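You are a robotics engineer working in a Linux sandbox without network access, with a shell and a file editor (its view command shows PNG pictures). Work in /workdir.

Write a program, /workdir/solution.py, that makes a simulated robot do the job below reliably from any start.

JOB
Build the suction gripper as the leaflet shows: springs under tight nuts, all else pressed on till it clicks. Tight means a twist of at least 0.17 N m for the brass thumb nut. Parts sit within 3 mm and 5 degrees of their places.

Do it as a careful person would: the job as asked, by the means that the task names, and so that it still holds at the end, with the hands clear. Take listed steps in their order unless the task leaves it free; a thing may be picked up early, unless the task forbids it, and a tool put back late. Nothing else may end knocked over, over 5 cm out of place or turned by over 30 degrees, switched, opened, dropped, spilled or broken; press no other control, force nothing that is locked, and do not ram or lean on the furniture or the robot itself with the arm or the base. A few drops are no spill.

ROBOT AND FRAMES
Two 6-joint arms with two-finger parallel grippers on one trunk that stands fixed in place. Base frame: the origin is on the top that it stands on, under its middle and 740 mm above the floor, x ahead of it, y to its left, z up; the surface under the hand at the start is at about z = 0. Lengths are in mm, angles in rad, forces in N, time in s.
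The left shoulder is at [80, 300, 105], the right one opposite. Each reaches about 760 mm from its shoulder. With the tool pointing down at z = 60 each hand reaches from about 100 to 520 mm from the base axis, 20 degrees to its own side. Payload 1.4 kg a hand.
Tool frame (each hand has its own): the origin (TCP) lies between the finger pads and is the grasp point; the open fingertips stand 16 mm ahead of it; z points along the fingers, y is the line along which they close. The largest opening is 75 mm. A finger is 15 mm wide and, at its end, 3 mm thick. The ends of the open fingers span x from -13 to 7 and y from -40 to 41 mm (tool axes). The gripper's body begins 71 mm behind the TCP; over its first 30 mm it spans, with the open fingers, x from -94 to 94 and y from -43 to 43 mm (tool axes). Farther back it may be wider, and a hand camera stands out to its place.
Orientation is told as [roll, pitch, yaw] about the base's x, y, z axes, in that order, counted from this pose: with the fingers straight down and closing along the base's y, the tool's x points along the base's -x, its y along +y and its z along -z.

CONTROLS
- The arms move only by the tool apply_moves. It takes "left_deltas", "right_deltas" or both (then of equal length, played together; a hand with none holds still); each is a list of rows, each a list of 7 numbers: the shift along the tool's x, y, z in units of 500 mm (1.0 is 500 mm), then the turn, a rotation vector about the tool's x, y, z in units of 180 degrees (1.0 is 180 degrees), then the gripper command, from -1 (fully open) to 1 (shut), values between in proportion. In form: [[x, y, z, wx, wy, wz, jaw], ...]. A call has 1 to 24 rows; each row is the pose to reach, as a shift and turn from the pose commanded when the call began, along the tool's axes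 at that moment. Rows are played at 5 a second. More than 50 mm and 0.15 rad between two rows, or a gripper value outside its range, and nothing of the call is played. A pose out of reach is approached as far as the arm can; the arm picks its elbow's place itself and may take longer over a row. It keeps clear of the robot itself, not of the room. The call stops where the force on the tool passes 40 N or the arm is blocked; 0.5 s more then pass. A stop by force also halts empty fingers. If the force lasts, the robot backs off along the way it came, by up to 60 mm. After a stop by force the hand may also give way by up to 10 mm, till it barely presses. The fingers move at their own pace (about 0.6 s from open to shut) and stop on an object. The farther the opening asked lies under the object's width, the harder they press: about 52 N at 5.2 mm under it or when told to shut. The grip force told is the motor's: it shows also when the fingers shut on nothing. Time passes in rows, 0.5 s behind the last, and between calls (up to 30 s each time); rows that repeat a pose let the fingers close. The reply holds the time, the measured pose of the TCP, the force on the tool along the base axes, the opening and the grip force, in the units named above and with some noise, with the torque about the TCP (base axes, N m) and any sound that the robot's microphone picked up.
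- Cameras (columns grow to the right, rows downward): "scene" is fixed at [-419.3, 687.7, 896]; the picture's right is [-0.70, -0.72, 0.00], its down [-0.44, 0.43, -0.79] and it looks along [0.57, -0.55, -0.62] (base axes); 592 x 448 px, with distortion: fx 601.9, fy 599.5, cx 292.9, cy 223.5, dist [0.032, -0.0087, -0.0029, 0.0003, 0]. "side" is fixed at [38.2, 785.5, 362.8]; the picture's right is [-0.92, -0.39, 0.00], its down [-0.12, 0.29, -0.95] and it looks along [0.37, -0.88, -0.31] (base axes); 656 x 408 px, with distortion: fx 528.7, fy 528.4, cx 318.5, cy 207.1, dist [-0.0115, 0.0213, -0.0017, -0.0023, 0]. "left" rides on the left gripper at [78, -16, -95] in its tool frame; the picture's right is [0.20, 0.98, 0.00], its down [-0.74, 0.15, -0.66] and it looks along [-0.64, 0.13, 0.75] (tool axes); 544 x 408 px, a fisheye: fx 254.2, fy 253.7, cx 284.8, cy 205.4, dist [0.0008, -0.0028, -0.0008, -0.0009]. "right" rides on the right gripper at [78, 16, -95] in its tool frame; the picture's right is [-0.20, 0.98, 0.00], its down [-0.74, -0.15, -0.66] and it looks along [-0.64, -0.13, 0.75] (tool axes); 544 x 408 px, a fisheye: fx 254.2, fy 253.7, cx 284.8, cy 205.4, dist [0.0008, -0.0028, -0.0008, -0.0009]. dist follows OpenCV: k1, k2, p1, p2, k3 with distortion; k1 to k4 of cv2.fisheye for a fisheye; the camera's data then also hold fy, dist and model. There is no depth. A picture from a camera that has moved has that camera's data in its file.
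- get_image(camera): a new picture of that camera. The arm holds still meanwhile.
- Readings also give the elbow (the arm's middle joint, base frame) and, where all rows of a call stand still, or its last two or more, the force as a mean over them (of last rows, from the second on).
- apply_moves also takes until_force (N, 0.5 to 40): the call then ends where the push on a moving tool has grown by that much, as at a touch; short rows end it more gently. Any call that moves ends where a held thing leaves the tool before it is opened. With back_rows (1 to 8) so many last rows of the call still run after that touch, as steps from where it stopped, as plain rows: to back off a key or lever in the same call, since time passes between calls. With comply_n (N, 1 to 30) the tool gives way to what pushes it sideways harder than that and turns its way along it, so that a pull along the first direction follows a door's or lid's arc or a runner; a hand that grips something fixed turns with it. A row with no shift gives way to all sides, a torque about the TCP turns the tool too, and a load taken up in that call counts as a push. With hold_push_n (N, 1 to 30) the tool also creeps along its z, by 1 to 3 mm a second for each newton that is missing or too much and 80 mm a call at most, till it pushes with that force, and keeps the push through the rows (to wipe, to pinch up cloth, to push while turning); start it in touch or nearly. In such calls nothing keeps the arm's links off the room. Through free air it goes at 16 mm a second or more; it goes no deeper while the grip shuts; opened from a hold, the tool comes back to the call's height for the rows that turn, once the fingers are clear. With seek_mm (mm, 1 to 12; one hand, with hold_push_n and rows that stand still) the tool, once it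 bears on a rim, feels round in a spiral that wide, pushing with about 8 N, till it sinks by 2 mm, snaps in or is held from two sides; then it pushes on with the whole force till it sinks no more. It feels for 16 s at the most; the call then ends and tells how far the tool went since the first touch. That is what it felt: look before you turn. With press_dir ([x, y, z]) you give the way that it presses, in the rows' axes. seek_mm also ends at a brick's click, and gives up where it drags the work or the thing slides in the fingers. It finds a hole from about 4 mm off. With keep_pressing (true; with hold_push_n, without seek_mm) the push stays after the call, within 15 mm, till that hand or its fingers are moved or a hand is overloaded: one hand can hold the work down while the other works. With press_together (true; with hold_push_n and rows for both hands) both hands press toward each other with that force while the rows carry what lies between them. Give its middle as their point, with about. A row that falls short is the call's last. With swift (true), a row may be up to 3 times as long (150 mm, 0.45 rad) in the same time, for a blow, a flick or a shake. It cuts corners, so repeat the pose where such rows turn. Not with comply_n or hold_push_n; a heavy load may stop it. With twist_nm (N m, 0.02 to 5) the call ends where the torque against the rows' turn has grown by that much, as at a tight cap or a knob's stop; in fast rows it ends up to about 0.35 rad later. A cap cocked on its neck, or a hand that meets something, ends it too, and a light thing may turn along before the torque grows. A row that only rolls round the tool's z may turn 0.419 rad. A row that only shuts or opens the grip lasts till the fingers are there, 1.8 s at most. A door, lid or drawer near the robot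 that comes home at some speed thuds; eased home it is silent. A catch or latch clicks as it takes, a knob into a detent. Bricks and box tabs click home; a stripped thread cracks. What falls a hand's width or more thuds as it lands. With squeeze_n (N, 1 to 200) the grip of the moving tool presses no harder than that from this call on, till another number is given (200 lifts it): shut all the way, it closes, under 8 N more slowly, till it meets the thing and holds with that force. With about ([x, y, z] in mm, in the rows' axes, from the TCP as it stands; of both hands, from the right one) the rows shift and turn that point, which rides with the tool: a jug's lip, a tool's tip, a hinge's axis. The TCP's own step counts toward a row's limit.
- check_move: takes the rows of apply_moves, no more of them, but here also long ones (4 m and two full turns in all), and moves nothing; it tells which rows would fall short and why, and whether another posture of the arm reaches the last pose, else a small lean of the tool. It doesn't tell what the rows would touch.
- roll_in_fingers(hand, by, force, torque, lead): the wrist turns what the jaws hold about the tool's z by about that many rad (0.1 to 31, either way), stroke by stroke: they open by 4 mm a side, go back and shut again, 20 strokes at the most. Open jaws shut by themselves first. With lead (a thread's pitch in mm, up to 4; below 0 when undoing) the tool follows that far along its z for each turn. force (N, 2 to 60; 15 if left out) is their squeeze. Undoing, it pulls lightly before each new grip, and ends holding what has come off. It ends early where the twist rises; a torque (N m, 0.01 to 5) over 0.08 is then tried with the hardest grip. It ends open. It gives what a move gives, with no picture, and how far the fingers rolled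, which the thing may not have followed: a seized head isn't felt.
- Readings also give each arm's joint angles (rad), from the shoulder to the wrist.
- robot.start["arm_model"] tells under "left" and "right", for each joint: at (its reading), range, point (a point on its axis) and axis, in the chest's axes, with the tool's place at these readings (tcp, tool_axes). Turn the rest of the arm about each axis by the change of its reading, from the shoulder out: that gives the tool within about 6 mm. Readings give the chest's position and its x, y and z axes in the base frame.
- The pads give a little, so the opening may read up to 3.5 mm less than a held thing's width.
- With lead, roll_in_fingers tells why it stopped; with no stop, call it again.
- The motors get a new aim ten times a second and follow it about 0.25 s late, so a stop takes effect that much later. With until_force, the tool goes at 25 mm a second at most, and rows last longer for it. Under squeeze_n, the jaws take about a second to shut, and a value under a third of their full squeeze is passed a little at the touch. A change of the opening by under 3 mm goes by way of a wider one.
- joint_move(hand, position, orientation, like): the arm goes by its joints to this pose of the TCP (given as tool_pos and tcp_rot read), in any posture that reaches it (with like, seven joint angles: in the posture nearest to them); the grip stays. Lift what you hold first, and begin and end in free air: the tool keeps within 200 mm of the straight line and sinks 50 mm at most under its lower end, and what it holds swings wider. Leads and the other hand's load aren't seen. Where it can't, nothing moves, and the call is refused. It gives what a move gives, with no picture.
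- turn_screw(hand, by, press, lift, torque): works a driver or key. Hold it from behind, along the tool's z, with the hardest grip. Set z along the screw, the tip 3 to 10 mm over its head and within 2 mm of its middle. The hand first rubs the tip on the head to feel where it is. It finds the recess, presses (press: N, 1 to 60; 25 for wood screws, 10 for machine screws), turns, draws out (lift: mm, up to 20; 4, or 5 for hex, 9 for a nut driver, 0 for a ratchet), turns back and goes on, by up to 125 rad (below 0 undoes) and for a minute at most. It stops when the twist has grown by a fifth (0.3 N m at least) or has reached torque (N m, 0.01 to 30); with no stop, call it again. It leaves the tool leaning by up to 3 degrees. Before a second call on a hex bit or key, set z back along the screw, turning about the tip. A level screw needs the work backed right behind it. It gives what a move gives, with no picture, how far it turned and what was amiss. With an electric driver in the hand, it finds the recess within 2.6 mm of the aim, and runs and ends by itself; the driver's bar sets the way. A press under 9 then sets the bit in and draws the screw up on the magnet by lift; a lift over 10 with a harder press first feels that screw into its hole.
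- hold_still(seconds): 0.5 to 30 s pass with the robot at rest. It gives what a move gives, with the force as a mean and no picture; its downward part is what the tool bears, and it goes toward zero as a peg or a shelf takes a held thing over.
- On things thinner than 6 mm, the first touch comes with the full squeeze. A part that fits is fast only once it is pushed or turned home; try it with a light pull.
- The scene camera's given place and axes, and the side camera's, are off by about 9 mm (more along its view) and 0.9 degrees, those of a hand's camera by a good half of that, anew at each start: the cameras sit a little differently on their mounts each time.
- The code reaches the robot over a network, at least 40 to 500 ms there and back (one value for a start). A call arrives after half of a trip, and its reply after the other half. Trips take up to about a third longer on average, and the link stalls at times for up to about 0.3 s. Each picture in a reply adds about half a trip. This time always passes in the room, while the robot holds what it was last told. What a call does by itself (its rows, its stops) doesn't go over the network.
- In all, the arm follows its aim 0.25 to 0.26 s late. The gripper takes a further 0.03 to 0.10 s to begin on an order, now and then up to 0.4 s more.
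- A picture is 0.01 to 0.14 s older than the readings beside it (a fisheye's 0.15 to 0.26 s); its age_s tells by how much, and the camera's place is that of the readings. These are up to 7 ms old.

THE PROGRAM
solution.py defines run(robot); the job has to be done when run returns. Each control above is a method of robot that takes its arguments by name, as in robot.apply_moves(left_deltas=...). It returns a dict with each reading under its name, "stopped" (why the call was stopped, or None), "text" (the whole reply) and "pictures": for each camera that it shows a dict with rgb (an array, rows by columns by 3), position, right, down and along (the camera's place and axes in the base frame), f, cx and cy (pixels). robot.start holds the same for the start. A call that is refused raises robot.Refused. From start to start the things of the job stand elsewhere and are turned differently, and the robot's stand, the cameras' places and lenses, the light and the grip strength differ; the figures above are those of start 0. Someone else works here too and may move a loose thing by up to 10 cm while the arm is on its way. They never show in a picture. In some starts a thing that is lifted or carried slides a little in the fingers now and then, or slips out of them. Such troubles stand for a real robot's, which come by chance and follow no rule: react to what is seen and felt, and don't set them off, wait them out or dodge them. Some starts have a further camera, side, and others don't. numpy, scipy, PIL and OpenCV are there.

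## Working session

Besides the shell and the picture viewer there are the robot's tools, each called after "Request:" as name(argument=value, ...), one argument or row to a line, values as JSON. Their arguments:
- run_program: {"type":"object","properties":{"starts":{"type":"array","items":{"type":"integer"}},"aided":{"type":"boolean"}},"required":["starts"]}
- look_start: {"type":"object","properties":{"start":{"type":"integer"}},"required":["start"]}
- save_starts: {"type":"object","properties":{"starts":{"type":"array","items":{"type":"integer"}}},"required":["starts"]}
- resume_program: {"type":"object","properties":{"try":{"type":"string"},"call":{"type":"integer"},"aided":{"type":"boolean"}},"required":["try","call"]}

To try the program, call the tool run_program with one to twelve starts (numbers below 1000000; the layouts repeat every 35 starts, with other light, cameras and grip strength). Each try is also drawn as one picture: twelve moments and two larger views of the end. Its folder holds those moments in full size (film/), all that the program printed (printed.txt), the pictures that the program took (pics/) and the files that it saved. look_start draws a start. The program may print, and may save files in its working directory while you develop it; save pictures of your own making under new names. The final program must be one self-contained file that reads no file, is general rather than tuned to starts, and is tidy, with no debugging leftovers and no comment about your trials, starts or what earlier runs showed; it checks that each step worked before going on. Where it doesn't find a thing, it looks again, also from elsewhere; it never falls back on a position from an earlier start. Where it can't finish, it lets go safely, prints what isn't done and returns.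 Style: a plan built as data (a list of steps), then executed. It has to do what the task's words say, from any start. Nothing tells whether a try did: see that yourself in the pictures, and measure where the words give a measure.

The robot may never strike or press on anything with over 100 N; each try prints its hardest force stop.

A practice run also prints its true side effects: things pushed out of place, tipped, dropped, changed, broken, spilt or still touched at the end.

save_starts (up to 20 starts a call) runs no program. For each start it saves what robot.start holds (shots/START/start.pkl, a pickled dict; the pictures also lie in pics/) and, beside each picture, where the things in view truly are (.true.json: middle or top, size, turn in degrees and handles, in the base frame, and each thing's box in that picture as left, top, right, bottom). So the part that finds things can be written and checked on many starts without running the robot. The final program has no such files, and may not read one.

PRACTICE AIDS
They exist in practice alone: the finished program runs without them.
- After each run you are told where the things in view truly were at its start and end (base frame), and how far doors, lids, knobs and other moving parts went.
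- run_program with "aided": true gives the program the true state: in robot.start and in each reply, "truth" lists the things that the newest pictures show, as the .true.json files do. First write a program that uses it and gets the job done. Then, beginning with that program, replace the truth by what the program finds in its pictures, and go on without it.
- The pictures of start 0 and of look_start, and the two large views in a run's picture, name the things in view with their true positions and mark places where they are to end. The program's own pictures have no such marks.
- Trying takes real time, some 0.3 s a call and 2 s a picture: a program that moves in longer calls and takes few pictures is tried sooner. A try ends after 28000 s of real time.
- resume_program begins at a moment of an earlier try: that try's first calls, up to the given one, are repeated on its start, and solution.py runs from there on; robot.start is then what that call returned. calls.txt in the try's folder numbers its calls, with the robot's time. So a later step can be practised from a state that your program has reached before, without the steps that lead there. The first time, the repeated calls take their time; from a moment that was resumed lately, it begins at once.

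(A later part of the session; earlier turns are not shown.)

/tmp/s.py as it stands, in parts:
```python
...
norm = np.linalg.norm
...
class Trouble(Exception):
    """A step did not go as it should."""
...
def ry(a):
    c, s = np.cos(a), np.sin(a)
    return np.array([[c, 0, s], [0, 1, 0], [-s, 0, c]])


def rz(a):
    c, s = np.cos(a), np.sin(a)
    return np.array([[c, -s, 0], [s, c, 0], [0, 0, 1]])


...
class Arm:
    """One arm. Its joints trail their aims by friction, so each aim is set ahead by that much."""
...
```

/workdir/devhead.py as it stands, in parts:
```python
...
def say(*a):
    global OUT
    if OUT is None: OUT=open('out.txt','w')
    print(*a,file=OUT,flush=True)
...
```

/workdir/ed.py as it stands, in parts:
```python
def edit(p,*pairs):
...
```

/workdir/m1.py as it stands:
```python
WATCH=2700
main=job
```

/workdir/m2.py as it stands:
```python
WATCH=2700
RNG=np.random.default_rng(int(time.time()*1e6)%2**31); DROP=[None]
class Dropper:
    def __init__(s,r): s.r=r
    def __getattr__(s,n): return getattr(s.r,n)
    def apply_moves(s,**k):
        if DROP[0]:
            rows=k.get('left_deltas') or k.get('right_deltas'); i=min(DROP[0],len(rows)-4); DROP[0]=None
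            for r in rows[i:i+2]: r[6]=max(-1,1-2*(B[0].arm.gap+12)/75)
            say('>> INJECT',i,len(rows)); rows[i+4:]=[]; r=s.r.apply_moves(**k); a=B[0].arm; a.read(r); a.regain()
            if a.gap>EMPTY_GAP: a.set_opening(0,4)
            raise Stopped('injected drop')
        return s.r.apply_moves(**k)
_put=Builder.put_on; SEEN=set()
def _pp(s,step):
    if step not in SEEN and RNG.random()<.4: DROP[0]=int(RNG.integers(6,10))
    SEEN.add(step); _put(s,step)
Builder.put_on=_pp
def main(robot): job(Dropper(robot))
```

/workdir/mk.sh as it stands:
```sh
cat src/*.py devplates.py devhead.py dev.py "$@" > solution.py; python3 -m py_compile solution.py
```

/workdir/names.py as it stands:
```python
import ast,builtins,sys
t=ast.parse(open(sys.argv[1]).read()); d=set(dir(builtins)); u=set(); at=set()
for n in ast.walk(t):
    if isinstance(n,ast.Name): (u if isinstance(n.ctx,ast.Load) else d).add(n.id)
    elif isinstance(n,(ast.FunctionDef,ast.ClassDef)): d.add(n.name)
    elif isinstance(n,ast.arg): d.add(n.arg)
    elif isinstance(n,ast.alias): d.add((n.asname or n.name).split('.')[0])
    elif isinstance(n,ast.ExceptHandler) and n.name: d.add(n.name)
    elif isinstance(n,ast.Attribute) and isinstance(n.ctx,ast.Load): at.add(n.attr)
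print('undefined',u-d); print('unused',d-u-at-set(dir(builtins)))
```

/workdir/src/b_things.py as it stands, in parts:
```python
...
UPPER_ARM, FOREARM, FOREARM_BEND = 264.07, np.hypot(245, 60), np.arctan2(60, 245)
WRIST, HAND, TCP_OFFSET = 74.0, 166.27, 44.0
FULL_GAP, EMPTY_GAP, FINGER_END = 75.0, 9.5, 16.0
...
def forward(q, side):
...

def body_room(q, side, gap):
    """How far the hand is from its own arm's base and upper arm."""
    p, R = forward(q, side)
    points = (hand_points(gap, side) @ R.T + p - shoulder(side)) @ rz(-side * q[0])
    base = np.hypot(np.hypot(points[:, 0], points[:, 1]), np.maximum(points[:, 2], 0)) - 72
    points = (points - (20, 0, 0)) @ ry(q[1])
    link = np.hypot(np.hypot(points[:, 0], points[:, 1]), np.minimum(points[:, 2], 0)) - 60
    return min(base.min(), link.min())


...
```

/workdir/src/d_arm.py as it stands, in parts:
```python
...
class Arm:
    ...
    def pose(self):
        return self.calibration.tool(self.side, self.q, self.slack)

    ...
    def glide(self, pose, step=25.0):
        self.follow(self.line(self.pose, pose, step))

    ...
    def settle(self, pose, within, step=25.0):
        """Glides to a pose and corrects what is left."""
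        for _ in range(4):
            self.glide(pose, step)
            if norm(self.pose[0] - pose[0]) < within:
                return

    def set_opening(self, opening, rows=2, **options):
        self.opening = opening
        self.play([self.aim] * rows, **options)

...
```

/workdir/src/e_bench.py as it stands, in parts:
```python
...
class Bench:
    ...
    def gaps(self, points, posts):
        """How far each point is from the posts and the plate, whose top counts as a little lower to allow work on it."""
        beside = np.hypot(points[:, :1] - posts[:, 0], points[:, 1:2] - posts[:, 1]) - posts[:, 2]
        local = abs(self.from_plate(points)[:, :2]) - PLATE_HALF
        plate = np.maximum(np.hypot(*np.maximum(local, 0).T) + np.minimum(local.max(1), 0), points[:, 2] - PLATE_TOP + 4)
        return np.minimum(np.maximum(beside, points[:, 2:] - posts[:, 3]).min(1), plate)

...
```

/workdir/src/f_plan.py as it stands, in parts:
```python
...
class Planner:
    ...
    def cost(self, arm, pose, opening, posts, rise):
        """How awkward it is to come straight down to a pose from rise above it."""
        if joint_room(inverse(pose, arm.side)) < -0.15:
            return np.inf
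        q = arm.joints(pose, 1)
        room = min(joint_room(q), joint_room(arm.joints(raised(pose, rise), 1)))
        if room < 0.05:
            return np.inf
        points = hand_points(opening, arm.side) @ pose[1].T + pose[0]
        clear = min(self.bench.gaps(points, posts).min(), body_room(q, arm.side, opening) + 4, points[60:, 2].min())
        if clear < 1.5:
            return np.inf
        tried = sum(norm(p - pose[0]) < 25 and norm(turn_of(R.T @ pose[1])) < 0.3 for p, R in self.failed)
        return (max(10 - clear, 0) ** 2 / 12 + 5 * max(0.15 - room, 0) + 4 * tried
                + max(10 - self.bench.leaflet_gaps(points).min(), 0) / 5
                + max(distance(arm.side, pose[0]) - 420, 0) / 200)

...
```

View /workdir/start0/pics/000_side.png

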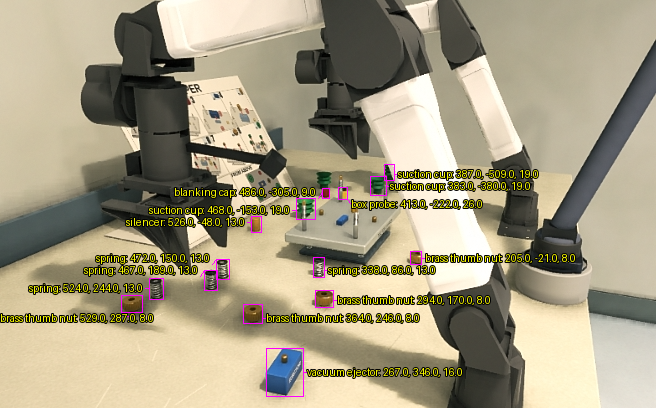

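```bash
cd /workdir && grep -B4 "before regain.*force on the tool" runs/02[5-7]*/out.txt | cut -c1-175; cat > e.py <<'E'
from ed import edit
edit('src/b_things.py','''def body_room(q, side, gap):''','''def wrist_motor(q, side):
    """Points along the axis of the motor that stands out ahead of the wrist."""
    p, R = forward(q, side)
    ahead = rz(-side * q[0]) @ ry(q[1:4].sum() - np.pi)[:, 0]
    return p - R @ (TCP_OFFSET, 0, HAND) + np.outer((-10, 15, 40, 60), ahead)


def body_room(q, side, gap):''',
'WRIST, HAND, TCP_OFFSET = 74.0, 166.27, 44.0','WRIST, HAND, TCP_OFFSET, MOTOR_RADIUS = 74.0, 166.27, 44.0, 32.0')
edit('src/f_plan.py','''        clear = min(self.bench.gaps(points, posts).min(), body_room(q, arm.side, opening) + 4, points[60:, 2].min())
''','''        clear = min(self.bench.gaps(points, posts).min(), body_room(q, arm.side, opening) + 4, points[60:, 2].min(),
                    self.bench.gaps(wrist_motor(q, arm.side), posts).min() - MOTOR_RADIUS)
''')
edit('src/d_arm.py','''        for _ in range(4):
            self.glide(pose, step)
            if norm(self.pose[0] - pose[0]) < within:
                return
''','''        for _ in range(4):
            self.glide(pose, step)
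            left = norm(self.pose[0] - pose[0])
            if left < within:
                return
            if left > 11:
                raise Trouble(f"something is in the way of the {self.name} arm")
''')
E
python3 e.py; cat t30.py; cat t14.py | head -30
```

```text
runs/025_start9/out.txt-   follow2 l 1043.4 p [436.7 -46.7  26.6] lag [  15   30 -149  113  -46   24] F [0.2 1.5 0. ] M [0.0, 0.03, -0.01] gap 56.3 0.1  
runs/025_start9/out.txt-   follow3 l 1044.6 p [444.6 -31.2  19.8] lag [  17   26 -170  116  -41   24] F [-3.5  2.  -1. ] M [-0.05, -0.01, -0.07] gap 56.3 0.3  
runs/025_start9/out.txt-   follow3 l 1045.8 p [439.  -37.2  18.3] lag [  20   31 -182  125  -82   24] F [-2.2  2.5 -1.3] M [0.0, -0.05, -0.01] gap 56.3 0.0  
runs/025_start9/out.txt-   follow3 l 1047.1 p [439.4 -38.4  20.1] lag [  20   30 -174  122  -80   23] F [-1.6  1.7 -0.4] M [0.02, -0.03, -0.03] gap 56.3 0.1  
runs/025_start9/out.txt:   before regain l 1048.2 p [438.6 -37.6  16.6] lag [ 20 -55   8 -22 -81  25] F [-2.   0.8  2. ] M [-0.08, 0.01, -0.01] gap 56.2 0.1 stopped in row 3 (
--
runs/025_start9/out.txt-push (18, 26) from [-13.07 -57.92 -56.32] off [-14.86 -60.14 -59.76]
runs/025_start9/out.txt-   follow6 r 1315.6 p [289.8 133.5 130.1] lag [ 25 -33  26 -19  13  20] F [1.5 3.5 0.9] M [-0.02, 0.04, 0.04] gap 34.2 32.9  ['stops so far: 1, the har
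runs/025_start9/out.txt-   push15 r 1319.2 p [289.4 112.8 104.8] lag [17  9 26 -1  8  3] F [-1.6 -2.9 -1.6] M [0.02, 0.01, -0.01] gap 34.2 33.3  ['stops so far: 1, the hardest
runs/025_start9/out.txt-push (3, 9, 2.2) from [-0.29  0.75 11.03] off [ -2.24 -22.77 -14.73]
runs/025_start9/out.txt:   before regain r 1320.4 p [277.   88.4  71.1] lag [  3 -17 126 -33  13  -7] F [-1.9 -2.8 -0.6] M [0.01, -0.03, 0.07] gap 34.2 32.9 stopped in row 3 (
from off import *
class Rb: pass
rng=np.random.default_rng(int(sys.argv[1]))
for st in range(int(sys.argv[2]),int(sys.argv[3])):
    r=Rb(); r.start=pickle.load(open(f'shots/{st}/start.pkl','rb')); cal=Calibration({}); cal.x[:2]=devplates.devplate(lay.things(st))
    b=Bench(cal); arms=[Arm(r,s,cal,Counter()) for s in(1,-1)]; pl=Planner(b,arms)
    b.parts=[Part(KN[t['name']],(np.array([*t['centre'][:2],0.]),rz(np.radians(t['yaw'])))) for t in lay.things(st)]
    out=[]; t0=time.time()
    for step in leaflet_steps(b):
        if not b.loose(step.kind): break
        p=b.loose(step.kind)[0]
        if rng.random()<.4:
            for _ in range(50):
                at=p.pose[0]+np.r_[rng.normal(0,60,2),0]
                if b.gaps(at[None],b.posts(p))[0]>25 and b.leaflet_gaps(at[None])[0]>0: break
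            p.pose=resting(p.kind,at,rz(rng.uniform(0,7))@p.kind.falls[rng.integers(len(p.kind.falls))]); o=p.kind.name.split()[-1][:3]+'%d'%round(np.arccos(p.pose[1][2,2])/1.57)
            for k in range(5):
                c=pl.best(step,[p])
                if not c: o+=' NONE%s %.0f %.0f'%(p.middle[:2].round(),b.gaps(at[None],b.posts(p))[0],min(distance(s,at) for s in(1,-1))); break
                a=c.goal[1][:,2]; q=round(np.arccos(np.clip(a[2],-1,1))/1.57); want=[UP,a*(1,1,0),-UP][q]
                p.pose=resting(p.kind,Part(p.kind,c.goal).middle*(1,1,0),Rotation.align_vectors([want],[a])[0].as_matrix()@c.goal[1]); o+='>%d(%.0f)'%(q,c.cost)
                if q==0: break
            out.append(o)
        p.pose=cal.on_plate(step.seat); p.seat=step.seat
    print(st,'%.0fs'%(time.time()-t0),' '.join(out),flush=True)
from off import *
K={k.name:k for k in KIT}
class Rb: pass
rng=np.random.default_rng(int(sys.argv[1]))
for st in range(int(sys.argv[2]),int(sys.argv[3])):
    r=Rb(); r.start=pickle.load(open(f'shots/{st}/start.pkl','rb')); cal=Calibration({}); cal.x[:2]=devplates.devplate(lay.things(st))
    for s in(1,-1): cal.x[cal.index(s)[3]]=rng.uniform(-.085,.085)
    b=Bench(cal); arms=[Arm(r,s,cal,Counter()) for s in(1,-1)]; pl=Planner(b,arms)
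    b.parts=[Part(K[t['name']],(np.array([*t['centre'][:2],0.]),rz(np.radians(t['yaw'])))) for t in lay.things(st)]
    out=[]; t0=time.time()
    for step in leaflet_steps(b):
        for k in range(3):
            if not b.loose(step.kind): break
            c=pl.best(step,b.loose(step.kind))
            if not c: out.append('NONE:%s%s'%(step.kind.name,[b.from_plate(p.pose[0]) for p in b.loose(step.kind)])); break
            lean=np.arcsin(-c.grasp[1][2,0])
            out.append('%s%s%.0f'%('' if c.final else '>',c.arm.name[0],lean*10)+('(%.1f %s)'%(c.cost,b.from_plate(c.part.pose[0])[:2]) if c.cost>(2.5 if c.final else 5) else ''))
            c.part.pose=c.goal; c.part.relays+=1
            if c.final: c.part.seat=step.seat; break
    print(st,'%.0fs'%(time.time()-t0),' '.join(out),flush=True)
```

```bash
cd /workdir && (timeout 400 python3 t30.py 5 0 14 > /tmp/a.txt 2>&1 &  timeout 400 python3 t14.py 3 18 35 > /tmp/b.txt 2>&1; wait); cut -c1-200 /tmp/a.txt; grep -c . /tmp/b.txt; grep "NONE\|(" /tmp/b.txt | cut -c1-200; cat >> dev.py <<'E'
_glide=Arm.glide
def _gl(s,pose,*a):
    _glide(s,pose,*a)
    if sys._getframe(1).f_code.co_name=='settle': say('SETTLE %.1f'%norm(s.pose[0]-pose[0]),sys._getframe(2).f_code.co_name)
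Arm.glide=_gl
E
```

```text
0 3s sil1>0(7) pro1>0(8) nut1>0(8) nut1>0(9) nut2>1(15)>0(3) cup1>0(2)
1 5s cap1>1(12)>0(2) eje1>0(3) sil2>1(15)>0(2) spr1>1(12)>0(2) spr1>1(12)>0(2) nut1>0(12) nut2>1(15)>0(3)
2 4s cap1>0(7) pro1>1(12)>0(2) spr1>0(4) nut2>1(14)>0(3) nut2>1(14)>0(3) nut2>1(14)>0(3) cup0>0(0)
3 4s cap1>0(2) spr1>0(3) spr1>0(2) nut1>0(9) nut2>1(14)>0(3) nut2>1(15)>0(3) cup1>1(12)>0(2)
4 7s cap2>1(15)>0(2) eje1>0(8) spr1>1(12)>0(2) spr1>0(3) nut1>0(6) nut1>0(4) nut2>1(14)>0(3) cup2>1(15)>0(2) cup1>0(4) cup2>1(15)>0(2)
5 6s cap1>0(3) eje1>0(8) sil2>1(15)>0(2) pro1>1(12)>0(2) spr1>0(7) spr1>0(7) nut1>0(9) nut2>1(14)>0(3) nut2>1(14)>0(3) cup1>0(7) cup2>1(14)>0(2)
6 4s spr1>0(4) spr1>1(12)>0(2) nut2>1(15)>0(3) nut1>0(10) cup1>0(9) cup0>0(0) cup1>1(12)>0(2)
7 7s cap2>1(14)>0(2) eje2>1(14)>0(2) sil2>1(15)>0(2) pro1>0(3) spr1>1(12)>0(2) spr1>0(3) nut2>1(14)>0(3) nut2>1(15)>0(3) cup2>1(14)>0(2)
8 6s cap1>1(12)>0(2) cap2>1(16)>0(2) pro1>0(4) nut2>1(14)>0(3) nut1>1(12)>0(3) nut1>0(8) cup2>1(14)>0(2) cup0>0(7)
9 5s cap2>1(15)>0(2) cap2>1(15)>0(2) sil1>0(4) spr1>1(12)>0(2) nut2>1(15)>0(3) nut1>0(3) cup2>1(14)>0(2) cup1>0(7)
10 3s cap2>1(15)>0(2) spr1>0(2) spr1>0(5) nut2>1(14)>0(3) nut2>1(14)>0(3)
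11 6s cap2>1(14)>0(2) eje1>0(2) sil1>0(8) pro1>0(8) spr1>1(12)>0(2) nut2>1(15)>0(3) nut2>1(15)>0(3) cup2>1(14)>0(2) cup2>1(14)>0(2)
12 3s cap1>0(6) spr1>0(3) spr1>0(2) spr1>0(2) cup0>0(13) cup2>1(14)>0(2) cup2>1(15)>0(2)
13 4s sil2>1(15)>0(2) pro1>1(12)>0(2) nut2>1(14)>0(3) nut1>0(8) cup0>0(0) cup0>0(1)
17
18 12s r3 r5(2.6 [ 236. -336.]) l1 l2 r-2(4.8 [ -10. -119.]) r2 l2 l2 l2 r2 l2 l2 l3 r3 l2 l2
19 10s l1(2.7 [  23. -125.]) r5(5.9 [ 260. -240.]) l4(2.6 [209.   6.]) l1 r1 r2 l2 l1 l4 l3 l2 l1 l1 l1 r4 r2
22 13s r1 r2 l1 r3 r1 r2 l-2 l-0 r-3(3.6 [  -1. -123.]) r2 l2 l1 l1 r4 r3 r2
27 9s r1 r1 r5(2.5 [175. 222.]) r1 r1 r1 r2 r3 r5 r1 r1 r1 r1 r2 r1 r3
32 9s r1 r2 >l6(7.2 [168.  82.]) r1 l2 r1 r1 l4 l3 l-0 r1 r3 l3 l2 l3 r2 r3
```

```bash
cd /workdir && sed -i 's/WATCH=2700/WATCH=4200/' m1.py m2.py && sh mk.sh m1.py && cat src/*.py > /tmp/final.py && python3 names.py /tmp/final.py
```

```text
undefined set()
unused {'__init__', '_', '__str__'}
```

Request:
run_program(
  starts=[18,19,20,21,22,23,24,25,26,27,28,29],
  aided=true,
)

```text
start 18: the program ran to its end; ended at 1160 s after 572 calls; force stops 0; side effects: none; picture: runs/029_start18/film.png
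truly, at the start (base frame, mm): spring middle [506.0, 155.0, 13.0], turned -85.0 degrees; spring middle [184.0, 11.0, 13.0], turned 112.0 degrees; spring middle [304.0, 325.0, 13.0], turned 168.0 degrees; spring middle [255.0, 399.0, 13.0], turned 179.0 degrees; vacuum ejector middle [420.0, 236.0, 16.0], turned 77.0 degrees; silencer middle [497.0, 112.0, 13.0], turned 170.0 degrees; box probe middle [330.0, -69.0, 26.0], turned 98.0 degrees; blanking cap middle [364.0, -303.0, 9.0], turned 45.0 degrees; blanking cap middle [576.0, -286.0, 9.0], turned 12.0 degrees; brass thumb nut middle [399.0, -91.0, 8.0], turned 126.0 degrees; suction cup middle [434.0, 171.0, 19.0], turned -13.0 degrees; brass thumb nut middle [334.0, 374.0, 8.0], turned -43.0 degrees; suction cup middle [361.0, 190.0, 19.0], turned -8.0 degrees; brass thumb nut middle [528.0, 423.0, 8.0], turned -5.0 degrees; suction cup middle [405.0, -428.0, 19.0], turned -148.0 degrees; brass thumb nut middle [555.0, 327.0, 8.0], turned -112.0 degrees
truly, at the end (base frame, mm): spring middle [294.0, 135.0, 63.0], turned -103.0 degrees; spring middle [385.0, -35.0, 63.0], turned 78.0 degrees; spring middle [295.0, -35.0, 63.0], turned 107.0 degrees; spring middle [385.0, 135.0, 63.0], turned 121.0 degrees; vacuum ejector middle [340.0, 74.0, 66.0], turned -90.0 degrees; silencer middle [340.0, 74.0, 87.0], turned 132.0 degrees; box probe middle [340.0, 12.0, 76.0], turned 142.0 degrees; blanking cap middle [290.0, 50.0, 59.0], turned 102.0 degrees; blanking cap middle [390.0, 50.0, 59.0], turned 46.0 degrees; brass thumb nut middle [385.0, -35.0, 84.0], turned -140.0 degrees; suction cup middle [296.0, 134.0, 113.0], turned -42.0 degrees; brass thumb nut middle [295.0, -35.0, 84.0], turned -128.0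 degrees; suction cup middle [385.0, 135.0, 113.0], turned -48.0 degrees; brass thumb nut middle [385.0, 135.0, 84.0], turned -58.0 degrees; suction cup middle [295.0, -35.0, 113.0], turned -79.0 degrees; brass thumb nut middle [295.0, 135.0, 84.0], turned 114.0 degrees
Trying again, as the vacuum ejector is no longer where it was.
The gripper is built.

start 19: the program ran to its end; ended at 3224 s after 1514 calls; force stops 0; side effects: none; picture: runs/029_start19/film.png
truly, at the start (base frame, mm): spring middle [489.0, -57.0, 13.0], turned 118.0 degrees; spring middle [174.0, 45.0, 13.0], turned 79.0 degrees; spring middle [493.0, 400.0, 13.0], turned -153.0 degrees; spring middle [415.0, 264.0, 13.0], turned 89.0 degrees; vacuum ejector middle [549.0, 56.0, 16.0], turned 59.0 degrees; silencer middle [259.0, 439.0, 13.0], turned -177.0 degrees; box probe middle [399.0, -275.0, 26.0], turned 92.0 degrees; blanking cap middle [363.0, -75.0, 9.0], turned -94.0 degrees; blanking cap middle [600.0, -190.0, 9.0], turned -16.0 degrees; brass thumb nut middle [238.0, 212.0, 8.0], turned -158.0 degrees; suction cup middle [314.0, -375.0, 19.0], turned -156.0 degrees; brass thumb nut middle [375.0, 484.0, 8.0], turned 102.0 degrees; suction cup middle [118.0, -63.0, 19.0], turned 26.0 degrees; brass thumb nut middle [442.0, 341.0, 8.0], turned -10.0 degrees; suction cup middle [332.0, -284.0, 19.0], turned -58.0 degrees; brass thumb nut middle [556.0, 253.0, 8.0], turned 19.0 degrees
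truly, at the end (base frame, mm): spring middle [295.0, 135.0, 63.0], turned 149.0 degrees; spring middle [385.0, -35.0, 63.0], turned 40.0 degrees; spring middle [385.0, 135.0, 63.0], turned 163.0 degrees; spring middle [294.0, -35.0, 63.0], turned 39.0 degrees; vacuum ejector middle [340.0, 74.0, 66.0], turned 90.0 degrees; silencer middle [340.0, 74.0, 87.0], turned 110.0 degrees; box probe middle [340.0, 12.0, 76.0], turned 136.0 degrees; blanking cap middle [290.0, 50.0, 59.0], turned -56.0 degrees; blanking cap middle [390.0, 50.0, 59.0], turned 20.0 degrees; brass thumb nut middle [385.0, 135.0, 84.0], turned 163.0 degrees; suction cup middle [385.0, 135.0, 113.0], turned -35.0 degrees; brass thumb nut middle [295.0, -35.0, 84.0], turned 165.0 degrees; suction cup middle [295.0, 135.0, 114.0], turned 49.0 degrees; brass thumb nut middle [385.0, -35.0, 84.0], turned -64.0 degrees; suction cup middle [296.0, -35.0, 113.0], turned -13.0 degrees; brass thumb nut middle [295.0, 135.0, 84.0], turned 50.0 degrees
Trying again, as the left arm was stopped: stopped in row 8 (left hand): the held thing left the tool; the commanded pose is now the measured one.
Trying again, as the left arm was stopped: stopped in row 9 (left hand): the held thing left the tool; the commanded pose is now the measured one.
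Trying again, as the left arm was stopped: stopped in row 9 (left hand): the held thing left the tool; the commanded pose is now the measured one.
Trying again, as the brass thumb nut is no longer where it was.
Trying again, as the suction cup has come off.
Trying again, as the left arm was stopped: a pose was out of reach.
Trying again, as the left arm was stopped: a pose was out of reach.
Trying again, as the left arm was stopped: a pose was out of reach.
Trying again, as the left arm was stopped: a pose was out of reach.
Trying again, as the suction cup is no longer where it was.
Trying again, as the suction cup does not show between the fingers.
The gripper is built.

start 20: the program ran to its end; ended at 1813 s after 774 calls; force stops 0; side effects: none; picture: runs/029_start20/film.png
truly, at the start (base frame, mm): spring middle [537.0, 406.0, 13.0], turned -32.0 degrees; spring middle [423.0, 396.0, 13.0], turned 128.0 degrees; spring middle [454.0, 82.0, 13.0], turned -117.0 degrees; spring middle [500.0, 26.0, 13.0], turned -45.0 degrees; vacuum ejector middle [299.0, 386.0, 16.0], turned -108.0 degrees; silencer middle [349.0, 334.0, 13.0], turned 57.0 degrees; box probe middle [357.0, -274.0, 26.0], turned 136.0 degrees; blanking cap middle [432.0, -233.0, 9.0], turned -160.0 degrees; blanking cap middle [492.0, -165.0, 9.0], turned 129.0 degrees; brass thumb nut middle [516.0, 150.0, 8.0], turned 127.0 degrees; suction cup middle [354.0, -85.0, 19.0], turned -45.0 degrees; brass thumb nut middle [422.0, 248.0, 8.0], turned 2.0 degrees; suction cup middle [481.0, -307.0, 19.0], turned -92.0 degrees; brass thumb nut middle [487.0, 226.0, 8.0], turned 110.0 degrees; suction cup middle [265.0, -77.0, 19.0], turned 43.0 degrees; brass thumb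 nut middle [386.0, 189.0, 8.0], turned -112.0 degrees
truly, at the end (base frame, mm): spring middle [384.0, 135.0, 63.0], turned -66.0 degrees; spring middle [384.0, -34.0, 63.0], turned 64.0 degrees; spring middle [295.0, -35.0, 63.0], turned -144.0 degrees; spring middle [295.0, 135.0, 63.0], turned -13.0 degrees; vacuum ejector middle [340.0, 74.0, 66.0], turned 90.0 degrees; silencer middle [340.0, 74.0, 87.0], turned 11.0 degrees; box probe middle [340.0, 12.0, 76.0], turned 180.0 degrees; blanking cap middle [290.0, 50.0, 59.0], turned -114.0 degrees; blanking cap middle [390.0, 50.0, 59.0], turned 160.0 degrees; brass thumb nut middle [385.0, 135.0, 84.0], turned 106.0 degrees; suction cup middle [385.0, -35.0, 113.0], turned -177.0 degrees; brass thumb nut middle [385.0, -35.0, 84.0], turned -48.0 degrees; suction cup middle [295.0, -35.0, 113.0], turned -54.0 degrees; brass thumb nut middle [295.0, -35.0, 84.0], turned 48.0 degrees; suction cup middle [295.0, 135.0, 113.0], turned 103.0 degrees; brass thumb nut middle [295.0, 135.0, 84.0], turned 110.0 degrees
Trying again, as the vacuum ejector is no longer where it was.
Trying again, as the left arm was stopped: stopped in row 24 (left hand): the held thing left the tool; the commanded pose is now the measured one.
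Trying again, as the suction cup did not go over its pin.
The gripper is built.

start 21: the program ran to its end; ended at 1881 s after 878 calls; force stops 0; side effects: none; picture: runs/029_start21/film.png
truly, at the start (base frame, mm): spring middle [378.0, 440.0, 13.0], turned 40.0 degrees; spring middle [298.0, 414.0, 13.0], turned -80.0 degrees; spring middle [373.0, 276.0, 13.0], turned -149.0 degrees; spring middle [400.0, 197.0, 13.0], turned 95.0 degrees; vacuum ejector middle [569.0, 367.0, 16.0], turned 162.0 degrees; silencer middle [481.0, 58.0, 13.0], turned 174.0 degrees; box probe middle [556.0, -322.0, 26.0], turned -95.0 degrees; blanking cap middle [436.0, -49.0, 9.0], turned -138.0 degrees; blanking cap middle [289.0, -276.0, 9.0], turned -24.0 degrees; brass thumb nut middle [215.0, 4.0, 8.0], turned -14.0 degrees; suction cup middle [531.0, 21.0, 19.0], turned 82.0 degrees; brass thumb nut middle [229.0, 106.0, 8.0], turned 90.0 degrees; suction cup middle [243.0, -175.0, 19.0], turned 136.0 degrees; brass thumb nut middle [516.0, 304.0, 8.0], turned 98.0 degrees; suction cup middle [362.0, -258.0, 19.0], turned -89.0 degrees; brass thumb nut middle [287.0, 205.0, 8.0], turned -176.0 degrees
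truly, at the end (base frame, mm): spring middle [385.0, -35.0, 63.0], turned -32.0 degrees; spring middle [295.0, 135.0, 63.0], turned -146.0 degrees; spring middle [295.0, -34.0, 63.0], turned 160.0 degrees; spring middle [385.0, 135.0, 63.0], turned 80.0 degrees; vacuum ejector middle [340.0, 74.0, 66.0], turned 90.0 degrees; silencer middle [340.0, 74.0, 87.0], turned 117.0 degrees; box probe middle [340.0, 12.0, 76.0], turned -45.0 degrees; blanking cap middle [290.0, 50.0, 59.0], turned -92.0 degrees; blanking cap middle [390.0, 50.0, 59.0], turned 38.0 degrees; brass thumb nut middle [295.0, -35.0, 84.0], turned -42.0 degrees; suction cup middle [295.0, -35.0, 113.0], turned 35.0 degrees; brass thumb nut middle [385.0, 135.0, 84.0], turned 118.0 degrees; suction cup middle [385.0, 135.0, 113.0], turned 177.0 degrees; brass thumb nut middle [295.0, 135.0, 84.0], turned -20.0 degrees; suction cup middle [295.0, 135.0, 113.0], turned -35.0 degrees; brass thumb nut middle [385.0, -35.0, 84.0], turned 130.0 degrees
Trying again, as the blanking cap is no longer where it was.
Trying again, as the right arm was stopped: stopped in row 5 (right hand): the held thing left the tool; the commanded pose is now the measured one.
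Trying again, as something is in the way of the left arm.
Trying again, as something is in the way of the left arm.
Trying again, as the left arm was stopped: stopped in row 8 (left hand): the held thing left the tool; the commanded pose is now the measured one.
Trying again, as the left arm was stopped: stopped in row 16 (left hand): the held thing left the tool; the commanded pose is now the measured one.
Trying again, as the left arm was stopped: stopped in row 9 (left hand): the held thing left the tool; the commanded pose is now the measured one.
Trying again, as the brass thumb nut does not show between the fingers.
Trying again, as the suction cup does not show between the fingers.
The gripper is built.

start 22: the program ran to its end; ended at 2955 s after 1470 calls; force stops 0; side effects: none; picture: runs/029_start22/film.png
truly, at the start (base frame, mm): spring middle [289.0, -123.0, 13.0], turned -136.0 degrees; spring middle [387.0, -23.0, 13.0], turned 127.0 degrees; spring middle [535.0, 357.0, 13.0], turned 76.0 degrees; spring middle [255.0, 150.0, 13.0], turned -19.0 degrees; vacuum ejector middle [275.0, 336.0, 16.0], turned 174.0 degrees; silencer middle [497.0, -32.0, 13.0], turned -48.0 degrees; box probe middle [350.0, -181.0, 26.0], turned 48.0 degrees; blanking cap middle [320.0, -228.0, 9.0], turned 179.0 degrees; blanking cap middle [514.0, -395.0, 9.0], turned -15.0 degrees; brass thumb nut middle [350.0, 197.0, 8.0], turned 167.0 degrees; suction cup middle [416.0, -333.0, 19.0], turned 169.0 degrees; brass thumb nut middle [401.0, 230.0, 8.0], turned -61.0 degrees; suction cup middle [146.0, -421.0, 19.0], turned 47.0 degrees; brass thumb nut middle [316.0, 267.0, 8.0], turned 124.0 degrees; suction cup middle [463.0,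 -132.0, 19.0], turned 109.0 degrees; brass thumb nut middle [143.0, -32.0, 8.0], turned 70.0 degrees
truly, at the end (base frame, mm): spring middle [245.0, 84.0, 63.0], turned 129.0 degrees; spring middle [245.0, -85.0, 63.0], turned 157.0 degrees; spring middle [334.0, 85.0, 63.0], turned 40.0 degrees; spring middle [335.0, -85.0, 63.0], turned -45.0 degrees; vacuum ejector middle [290.0, 24.0, 66.0], turned 90.0 degrees; silencer middle [290.0, 24.0, 87.0], turned -2.0 degrees; box probe middle [290.0, -38.0, 76.0], turned -152.0 degrees; blanking cap middle [340.0, 0.0, 59.0], turned -127.0 degrees; blanking cap middle [240.0, 0.0, 59.0], turned 56.0 degrees; brass thumb nut middle [335.0, -85.0, 84.0], turned 117.0 degrees; suction cup middle [335.0, 85.0, 113.0], turned -131.0 degrees; brass thumb nut middle [335.0, 85.0, 84.0], turned -105.0 degrees; suction cup middle [335.0, -85.0, 113.0], turned 174.0 degrees; brass thumb nut middle [245.0, 85.0, 84.0], turned 68.0 degrees; suction cup middle [245.0, -85.0, 113.0], turned 136.0 degrees; brass thumb nut middle [245.0, -85.0, 84.0], turned 24.0 degrees
Trying again, as the spring is no longer where it was.
Trying again, as the spring does not show between the fingers.
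Trying again, as the spring does not show between the fingers.
Trying again, as the box probe has come off.
Trying again, as the fingers closed to 0.0 mm on the spring.
Trying again, as the spring does not show between the fingers.
Trying again, as the spring is no longer where it was.
Trying again, as the box probe has come off.
Trying again, as the nut did not come tight.
The gripper is built.

start 23: the program ran to its end; ended at 1300 s after 634 calls; force stops 0; side effects: none; picture: runs/029_start23/film.png
truly, at the start (base frame, mm): spring middle [151.0, -81.0, 13.0], turned -137.0 degrees; spring middle [384.0, 91.0, 13.0], turned 41.0 degrees; spring middle [479.0, -129.0, 13.0], turned 89.0 degrees; spring middle [555.0, 111.0, 13.0], turned 20.0 degrees; vacuum ejector middle [461.0, -252.0, 16.0], turned 90.0 degrees; silencer middle [456.0, -28.0, 13.0], turned 106.0 degrees; box probe middle [476.0, -609.0, 26.0], turned 102.0 degrees; blanking cap middle [419.0, -380.0, 9.0], turned 78.0 degrees; blanking cap middle [398.0, -314.0, 9.0], turned -83.0 degrees; brass thumb nut middle [463.0, 71.0, 8.0], turned 25.0 degrees; suction cup middle [478.0, -543.0, 19.0], turned -40.0 degrees; brass thumb nut middle [517.0, 23.0, 8.0], turned 9.0 degrees; suction cup middle [145.0, -488.0, 19.0], turned -8.0 degrees; brass thumb nut middle [413.0, -23.0, 8.0], turned 74.0 degrees; suction cup middle [290.0, -362.0, 19.0], turned -114.0 degrees; brass thumb nut middle [348.0, 209.0, 8.0], turned -157.0 degrees
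truly, at the end (base frame, mm): spring middle [294.0, -235.0, 63.0], turned 156.0 degrees; spring middle [385.0, -65.0, 63.0], turned 27.0 degrees; spring middle [386.0, -235.0, 63.0], turned 53.0 degrees; spring middle [295.0, -64.0, 63.0], turned -19.0 degrees; vacuum ejector middle [340.0, -126.0, 66.0], turned 91.0 degrees; silencer middle [340.0, -126.0, 87.0], turned 127.0 degrees; box probe middle [340.0, -188.0, 76.0], turned 161.0 degrees; blanking cap middle [390.0, -150.0, 59.0], turned 116.0 degrees; blanking cap middle [290.0, -150.0, 59.0], turned -45.0 degrees; brass thumb nut middle [385.0, -235.0, 84.0], turned -23.0 degrees; suction cup middle [385.0, -235.0, 113.0], turned -2.0 degrees; brass thumb nut middle [385.0, -65.0, 84.0], turned -6.0 degrees; suction cup middle [295.0, -65.0, 113.0], turned 103.0 degrees; brass thumb nut middle [295.0, -235.0, 84.0], turned 36.0 degrees; suction cup middle [385.0, -65.0, 113.0], turned -63.0 degrees; brass thumb nut middle [295.0, -65.0, 84.0], turned 160.0 degrees
Trying again, as the brass thumb nut is no longer where it was.
The gripper is built.

start 24: the program ran to its end; ended at 1154 s after 540 calls; force stops 0; side effects: none; picture: runs/029_start24/film.png
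truly, at the start (base frame, mm): spring middle [458.0, -132.0, 13.0], turned 19.0 degrees; spring middle [498.0, 125.0, 13.0], turned 33.0 degrees; spring middle [283.0, 261.0, 13.0], turned 25.0 degrees; spring middle [301.0, 50.0, 13.0], turned 79.0 degrees; vacuum ejector middle [460.0, 45.0, 16.0], turned -165.0 degrees; silencer middle [360.0, 36.0, 13.0], turned -167.0 degrees; box probe middle [373.0, -439.0, 26.0], turned -78.0 degrees; blanking cap middle [500.0, -47.0, 9.0], turned -14.0 degrees; blanking cap middle [497.0, -618.0, 9.0], turned 167.0 degrees; brass thumb nut middle [506.0, -102.0, 8.0], turned -73.0 degrees; suction cup middle [447.0, -412.0, 19.0], turned 38.0 degrees; brass thumb nut middle [185.0, -205.0, 8.0], turned -43.0 degrees; suction cup middle [291.0, -343.0, 19.0], turned 35.0 degrees; brass thumb nut middle [276.0, -19.0, 8.0], turned 22.0 degrees; suction cup middle [425.0, -283.0, 19.0], turned 19.0 degrees; brass thumb nut middle [171.0, 93.0, 8.0], turned 45.0 degrees
truly, at the end (base frame, mm): spring middle [295.0, -236.0, 63.0], turned -12.0 degrees; spring middle [295.0, -64.0, 63.0], turned -1.0 degrees; spring middle [385.0, -65.0, 63.0], turned -14.0 degrees; spring middle [384.0, -235.0, 63.0], turned 34.0 degrees; vacuum ejector middle [340.0, -126.0, 66.0], turned -90.0 degrees; silencer middle [340.0, -126.0, 87.0], turned 177.0 degrees; box probe middle [340.0, -188.0, 77.0], turned -32.0 degrees; blanking cap middle [390.0, -150.0, 59.0], turned -31.0 degrees; blanking cap middle [290.0, -150.0, 59.0], turned -118.0 degrees; brass thumb nut middle [295.0, -65.0, 84.0], turned -94.0 degrees; suction cup middle [385.0, -65.0, 113.0], turned 90.0 degrees; brass thumb nut middle [295.0, -235.0, 84.0], turned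 -43.0 degrees; suction cup middle [295.0, -65.0, 113.0], turned 91.0 degrees; brass thumb nut middle [385.0, -65.0, 84.0], turned -61.0 degrees; suction cup middle [296.0, -235.0, 113.0], turned 27.0 degrees; brass thumb nut middle [385.0, -235.0, 84.0], turned -34.0 degrees
The gripper is built.

start 25: the program ran to its end; ended at 1149 s after 563 calls; force stops 0; side effects: none; picture: runs/029_start25/film.png
truly, at the start (base frame, mm): spring middle [544.0, 88.0, 13.0], turned 6.0 degrees; spring middle [308.0, 219.0, 13.0], turned -56.0 degrees; spring middle [154.0, -82.0, 13.0], turned 40.0 degrees; spring middle [373.0, 213.0, 13.0], turned -49.0 degrees; vacuum ejector middle [203.0, -169.0, 16.0], turned -64.0 degrees; silencer middle [510.0, -85.0, 13.0], turned -2.0 degrees; box probe middle [438.0, -80.0, 26.0], turned 23.0 degrees; blanking cap middle [390.0, -358.0, 9.0], turned 102.0 degrees; blanking cap middle [380.0, -477.0, 9.0], turned 168.0 degrees; brass thumb nut middle [430.0, -253.0, 8.0], turned -35.0 degrees; suction cup middle [234.0, -513.0, 19.0], turned -55.0 degrees; brass thumb nut middle [299.0, 65.0, 8.0], turned -44.0 degrees; suction cup middle [465.0, -183.0, 19.0], turned 165.0 degrees; brass thumb nut middle [461.0, 55.0, 8.0], turned -15.0 degrees; suction cup middle [448.0, -479.0, 19.0], turned -97.0 degrees; brass thumb nut middle [515.0, 39.0, 8.0], turned 147.0 degrees
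truly, at the end (base frame, mm): spring middle [295.0, -64.0, 63.0], turned -26.0 degrees; spring middle [295.0, -235.0, 63.0], turned -104.0 degrees; spring middle [385.0, -235.0, 63.0], turned -24.0 degrees; spring middle [385.0, -65.0, 63.0], turned -83.0 degrees; vacuum ejector middle [340.0, -126.0, 66.0], turned -90.0 degrees; silencer middle [340.0, -126.0, 87.0], turned 4.0 degrees; box probe middle [340.0, -188.0, 76.0], turned 37.0 degrees; blanking cap middle [290.0, -150.0, 59.0], turned 145.0 degrees; blanking cap middle [390.0, -150.0, 59.0], turned -150.0 degrees; brass thumb nut middle [385.0, -235.0, 84.0], turned -35.0 degrees; suction cup middle [295.0, -65.0, 113.0], turned 40.0 degrees; brass thumb nut middle [295.0, -235.0, 84.0], turned -102.0 degrees; suction cup middle [296.0, -235.0, 113.0], turned 177.0 degrees; brass thumb nut middle [385.0, -65.0, 84.0], turned -38.0 degrees; suction cup middle [385.0, -65.0, 113.0], turned -36.0 degrees; brass thumb nut middle [295.0, -65.0, 84.0], turned 94.0 degrees
The gripper is built.

start 26: the program ran to its end; ended at 1260 s after 572 calls; force stops 0; side effects: none; picture: runs/029_start26/film.png
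truly, at the start (base frame, mm): spring middle [546.0, -31.0, 13.0], turned -99.0 degrees; spring middle [314.0, 222.0, 13.0], turned -113.0 degrees; spring middle [284.0, 275.0, 13.0], turned 28.0 degrees; spring middle [392.0, 385.0, 13.0], turned -77.0 degrees; vacuum ejector middle [133.0, 170.0, 16.0], turned 103.0 degrees; silencer middle [488.0, 329.0, 13.0], turned -151.0 degrees; box probe middle [441.0, 216.0, 26.0], turned -176.0 degrees; blanking cap middle [212.0, -203.0, 9.0], turned 54.0 degrees; blanking cap middle [528.0, 72.0, 9.0], turned -68.0 degrees; brass thumb nut middle [373.0, 218.0, 8.0], turned 170.0 degrees; suction cup middle [547.0, -116.0, 19.0], turned 80.0 degrees; brass thumb nut middle [185.0, 328.0, 8.0], turned 139.0 degrees; suction cup middle [455.0, 80.0, 19.0], turned 122.0 degrees; brass thumb nut middle [226.0, 40.0, 8.0], turned -93.0 degrees; suction cup middle [165.0, -70.0, 19.0], turned 130.0 degrees; brass thumb nut middle [442.0, 465.0, 8.0], turned -23.0 degrees
truly, at the end (base frame, mm): spring middle [295.0, 134.0, 63.0], turned -90.0 degrees; spring middle [385.0, 135.0, 63.0], turned -140.0 degrees; spring middle [385.0, -34.0, 63.0], turned -9.0 degrees; spring middle [295.0, -34.0, 63.0], turned -147.0 degrees; vacuum ejector middle [340.0, 74.0, 66.0], turned 90.0 degrees; silencer middle [340.0, 74.0, 87.0], turned 167.0 degrees; box probe middle [340.0, 12.0, 76.0], turned 150.0 degrees; blanking cap middle [390.0, 50.0, 59.0], turned 89.0 degrees; blanking cap middle [290.0, 50.0, 59.0], turned -87.0 degrees; brass thumb nut middle [295.0, -35.0, 84.0], turned 115.0 degrees; suction cup middle [385.0, -35.0, 113.0], turned 110.0 degrees; brass thumb nut middle [295.0, 135.0, 84.0], turned 24.0 degrees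; suction cup middle [385.0, 135.0, 113.0], turned 79.0 degrees; brass thumb nut middle [385.0, -35.0, 84.0], turned -149.0 degrees; suction cup middle [296.0, 134.0, 113.0], turned 170.0 degrees; brass thumb nut middle [385.0, 135.0, 84.0], turned -86.0 degrees
Trying again, as the right arm was stopped: a pose was out of reach.
The gripper is built.

start 27: the program ran to its end; ended at 1266 s after 592 calls; force stops 0; side effects: none; picture: runs/029_start27/film.png
truly, at the start (base frame, mm): spring middle [569.0, -41.0, 13.0], turned 158.0 degrees; spring middle [461.0, -22.0, 13.0], turned -158.0 degrees; spring middle [539.0, -92.0, 13.0], turned -175.0 degrees; spring middle [142.0, -20.0, 13.0], turned 96.0 degrees; vacuum ejector middle [515.0, -28.0, 16.0], turned -19.0 degrees; silencer middle [450.0, -107.0, 13.0], turned -57.0 degrees; box probe middle [301.0, -382.0, 26.0], turned 108.0 degrees; blanking cap middle [503.0, -356.0, 9.0], turned -172.0 degrees; blanking cap middle [424.0, -579.0, 9.0], turned -30.0 degrees; brass thumb nut middle [193.0, -175.0, 8.0], turned -124.0 degrees; suction cup middle [449.0, -408.0, 19.0], turned -19.0 degrees; brass thumb nut middle [469.0, -264.0, 8.0], turned -4.0 degrees; suction cup middle [235.0, -435.0, 19.0], turned -11.0 degrees; brass thumb nut middle [221.0, -316.0, 8.0], turned 101.0 degrees; suction cup middle [513.0, -512.0, 19.0], turned -153.0 degrees; brass thumb nut middle [315.0, 0.0, 8.0], turned 120.0 degrees
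truly, at the end (base frame, mm): spring middle [295.0, -165.0, 63.0], turned 172.0 degrees; spring middle [295.0, -335.0, 63.0], turned 158.0 degrees; spring middle [385.0, -165.0, 63.0], turned -176.0 degrees; spring middle [384.0, -335.0, 63.0], turned 26.0 degrees; vacuum ejector middle [340.0, -226.0, 66.0], turned 90.0 degrees; silencer middle [340.0, -226.0, 87.0], turned -67.0 degrees; box probe middle [340.0, -288.0, 76.0], turned -163.0 degrees; blanking cap middle [290.0, -250.0, 59.0], turned -153.0 degrees; blanking cap middle [390.0, -250.0, 59.0], turned 16.0 degrees; brass thumb nut middle [295.0, -165.0, 84.0], turned -131.0 degrees; suction cup middle [296.0, -335.0, 114.0], turned -13.0 degrees; brass thumb nut middle [295.0, -335.0, 84.0], turned -60.0 degrees; suction cup middle [295.0, -165.0, 114.0], turned 57.0 degrees; brass thumb nut middle [385.0, -165.0, 84.0], turned 44.0 degrees; suction cup middle [386.0, -335.0, 113.0], turned -134.0 degrees; brass thumb nut middle [385.0, -335.0, 84.0], turned 47.0 degrees
Trying again, as the brass thumb nut does not show between the fingers.
The gripper is built.

start 28: the program ran to its end; ended at 1895 s after 897 calls; force stops 0; side effects: none; picture: runs/029_start28/film.png
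truly, at the start (base frame, mm): spring middle [316.0, -189.0, 13.0], turned -161.0 degrees; spring middle [472.0, 128.0, 13.0], turned 142.0 degrees; spring middle [536.0, -76.0, 13.0], turned -179.0 degrees; spring middle [300.0, 173.0, 13.0], turned 55.0 degrees; vacuum ejector middle [446.0, 39.0, 16.0], turned -84.0 degrees; silencer middle [402.0, 112.0, 13.0], turned 135.0 degrees; box probe middle [287.0, -400.0, 26.0], turned 27.0 degrees; blanking cap middle [298.0, -472.0, 9.0], turned 177.0 degrees; blanking cap middle [540.0, -421.0, 9.0], turned -19.0 degrees; brass thumb nut middle [338.0, 397.0, 8.0], turned -2.0 degrees; suction cup middle [443.0, -77.0, 19.0], turned -2.0 degrees; brass thumb nut middle [399.0, 157.0, 8.0], turned 15.0 degrees; suction cup middle [150.0, -93.0, 19.0], turned -41.0 degrees; brass thumb nut middle [507.0, 53.0, 8.0], turned 102.0 degrees; suction cup middle [357.0, -391.0, 19.0], turned 111.0 degrees; brass thumb nut middle [239.0, 89.0, 8.0], turned 61.0 degrees
truly, at the end (base frame, mm): spring middle [385.0, -135.0, 63.0], turned -85.0 degrees; spring middle [295.0, 36.0, 63.0], turned 116.0 degrees; spring middle [295.0, -135.0, 63.0], turned -170.0 degrees; spring middle [385.0, 35.0, 63.0], turned 41.0 degrees; vacuum ejector middle [340.0, -26.0, 66.0], turned -90.0 degrees; silencer middle [340.0, -26.0, 87.0], turned 125.0 degrees; box probe middle [340.0, -88.0, 76.0], turned 89.0 degrees; blanking cap middle [290.0, -50.0, 59.0], turned -99.0 degrees; blanking cap middle [390.0, -50.0, 59.0], turned 44.0 degrees; brass thumb nut middle [385.0, 35.0, 84.0], turned -79.0 degrees; suction cup middle [295.0, -135.0, 113.0], turned 58.0 degrees; brass thumb nut middle [295.0, -135.0, 84.0], turned -41.0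 degrees; suction cup middle [295.0, 34.0, 113.0], turned -11.0 degrees; brass thumb nut middle [295.0, 35.0, 84.0], turned -86.0 degrees; suction cup middle [385.0, 35.0, 113.0], turned 174.0 degrees; brass thumb nut middle [385.0, -135.0, 84.0], turned -15.0 degrees
Trying again, as the vacuum ejector has shifted in the fingers.
Trying again, as the vacuum ejector did not go over its pin.
Trying again, as the brass thumb nut has shifted in the fingers.
Trying again, as the left arm was stopped: stopped in row 8 (left hand): the held thing left the tool; the commanded pose is now the measured one.
Trying again, as the left arm was stopped: stopped in row 10 (left hand): the held thing left the tool; the commanded pose is now the measured one.
The gripper is built.

start 29: the program ran to its end; ended at 1471 s after 645 calls; force stops 0; side effects: none; picture: runs/029_start29/film.png
truly, at the start (base frame, mm): spring middle [290.0, 173.0, 13.0], turned 53.0 degrees; spring middle [351.0, 42.0, 13.0], turned -104.0 degrees; spring middle [130.0, -53.0, 13.0], turned -177.0 degrees; spring middle [462.0, 190.0, 13.0], turned -24.0 degrees; vacuum ejector middle [457.0, -114.0, 16.0], turned 84.0 degrees; silencer middle [221.0, -166.0, 13.0], turned 173.0 degrees; box probe middle [358.0, -14.0, 26.0], turned 131.0 degrees; blanking cap middle [392.0, -402.0, 9.0], turned 119.0 degrees; blanking cap middle [248.0, -497.0, 9.0], turned -56.0 degrees; brass thumb nut middle [460.0, -29.0, 8.0], turned -101.0 degrees; suction cup middle [504.0, -187.0, 19.0], turned -83.0 degrees; brass thumb nut middle [244.0, 21.0, 8.0], turned 40.0 degrees; suction cup middle [278.0, -292.0, 19.0], turned 171.0 degrees; brass thumb nut middle [456.0, 91.0, 8.0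], turned -86.0 degrees; suction cup middle [435.0, -319.0, 19.0], turned 76.0 degrees; brass thumb nut middle [221.0, 100.0, 8.0], turned 112.0 degrees
truly, at the end (base frame, mm): spring middle [385.0, -66.0, 63.0], turned 33.0 degrees; spring middle [384.0, -235.0, 63.0], turned -141.0 degrees; spring middle [294.0, -235.0, 63.0], turned 111.0 degrees; spring middle [295.0, -64.0, 63.0], turned -65.0 degrees; vacuum ejector middle [340.0, -126.0, 66.0], turned 90.0 degrees; silencer middle [340.0, -126.0, 87.0], turned 143.0 degrees; box probe middle [340.0, -188.0, 76.0], turned 63.0 degrees; blanking cap middle [290.0, -150.0, 59.0], turned 169.0 degrees; blanking cap middle [390.0, -150.0, 59.0], turned 16.0 degrees; brass thumb nut middle [295.0, -65.0, 84.0], turned -86.0 degrees; suction cup middle [386.0, -235.0, 114.0], turned -88.0 degrees; brass thumb nut middle [295.0, -235.0, 84.0], turned -22.0 degrees; suction cup middle [295.0, -235.0, 113.0], turned -113.0 degrees; brass thumb nut middle [385.0, -65.0, 84.0], turned -121.0 degrees; suction cup middle [295.0, -65.0, 113.0], turned 123.0 degrees; brass thumb nut middle [385.0, -235.0, 84.0], turned 36.0 degrees
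Trying again, as the suction cup did not go over its pin.
The gripper is built.
```

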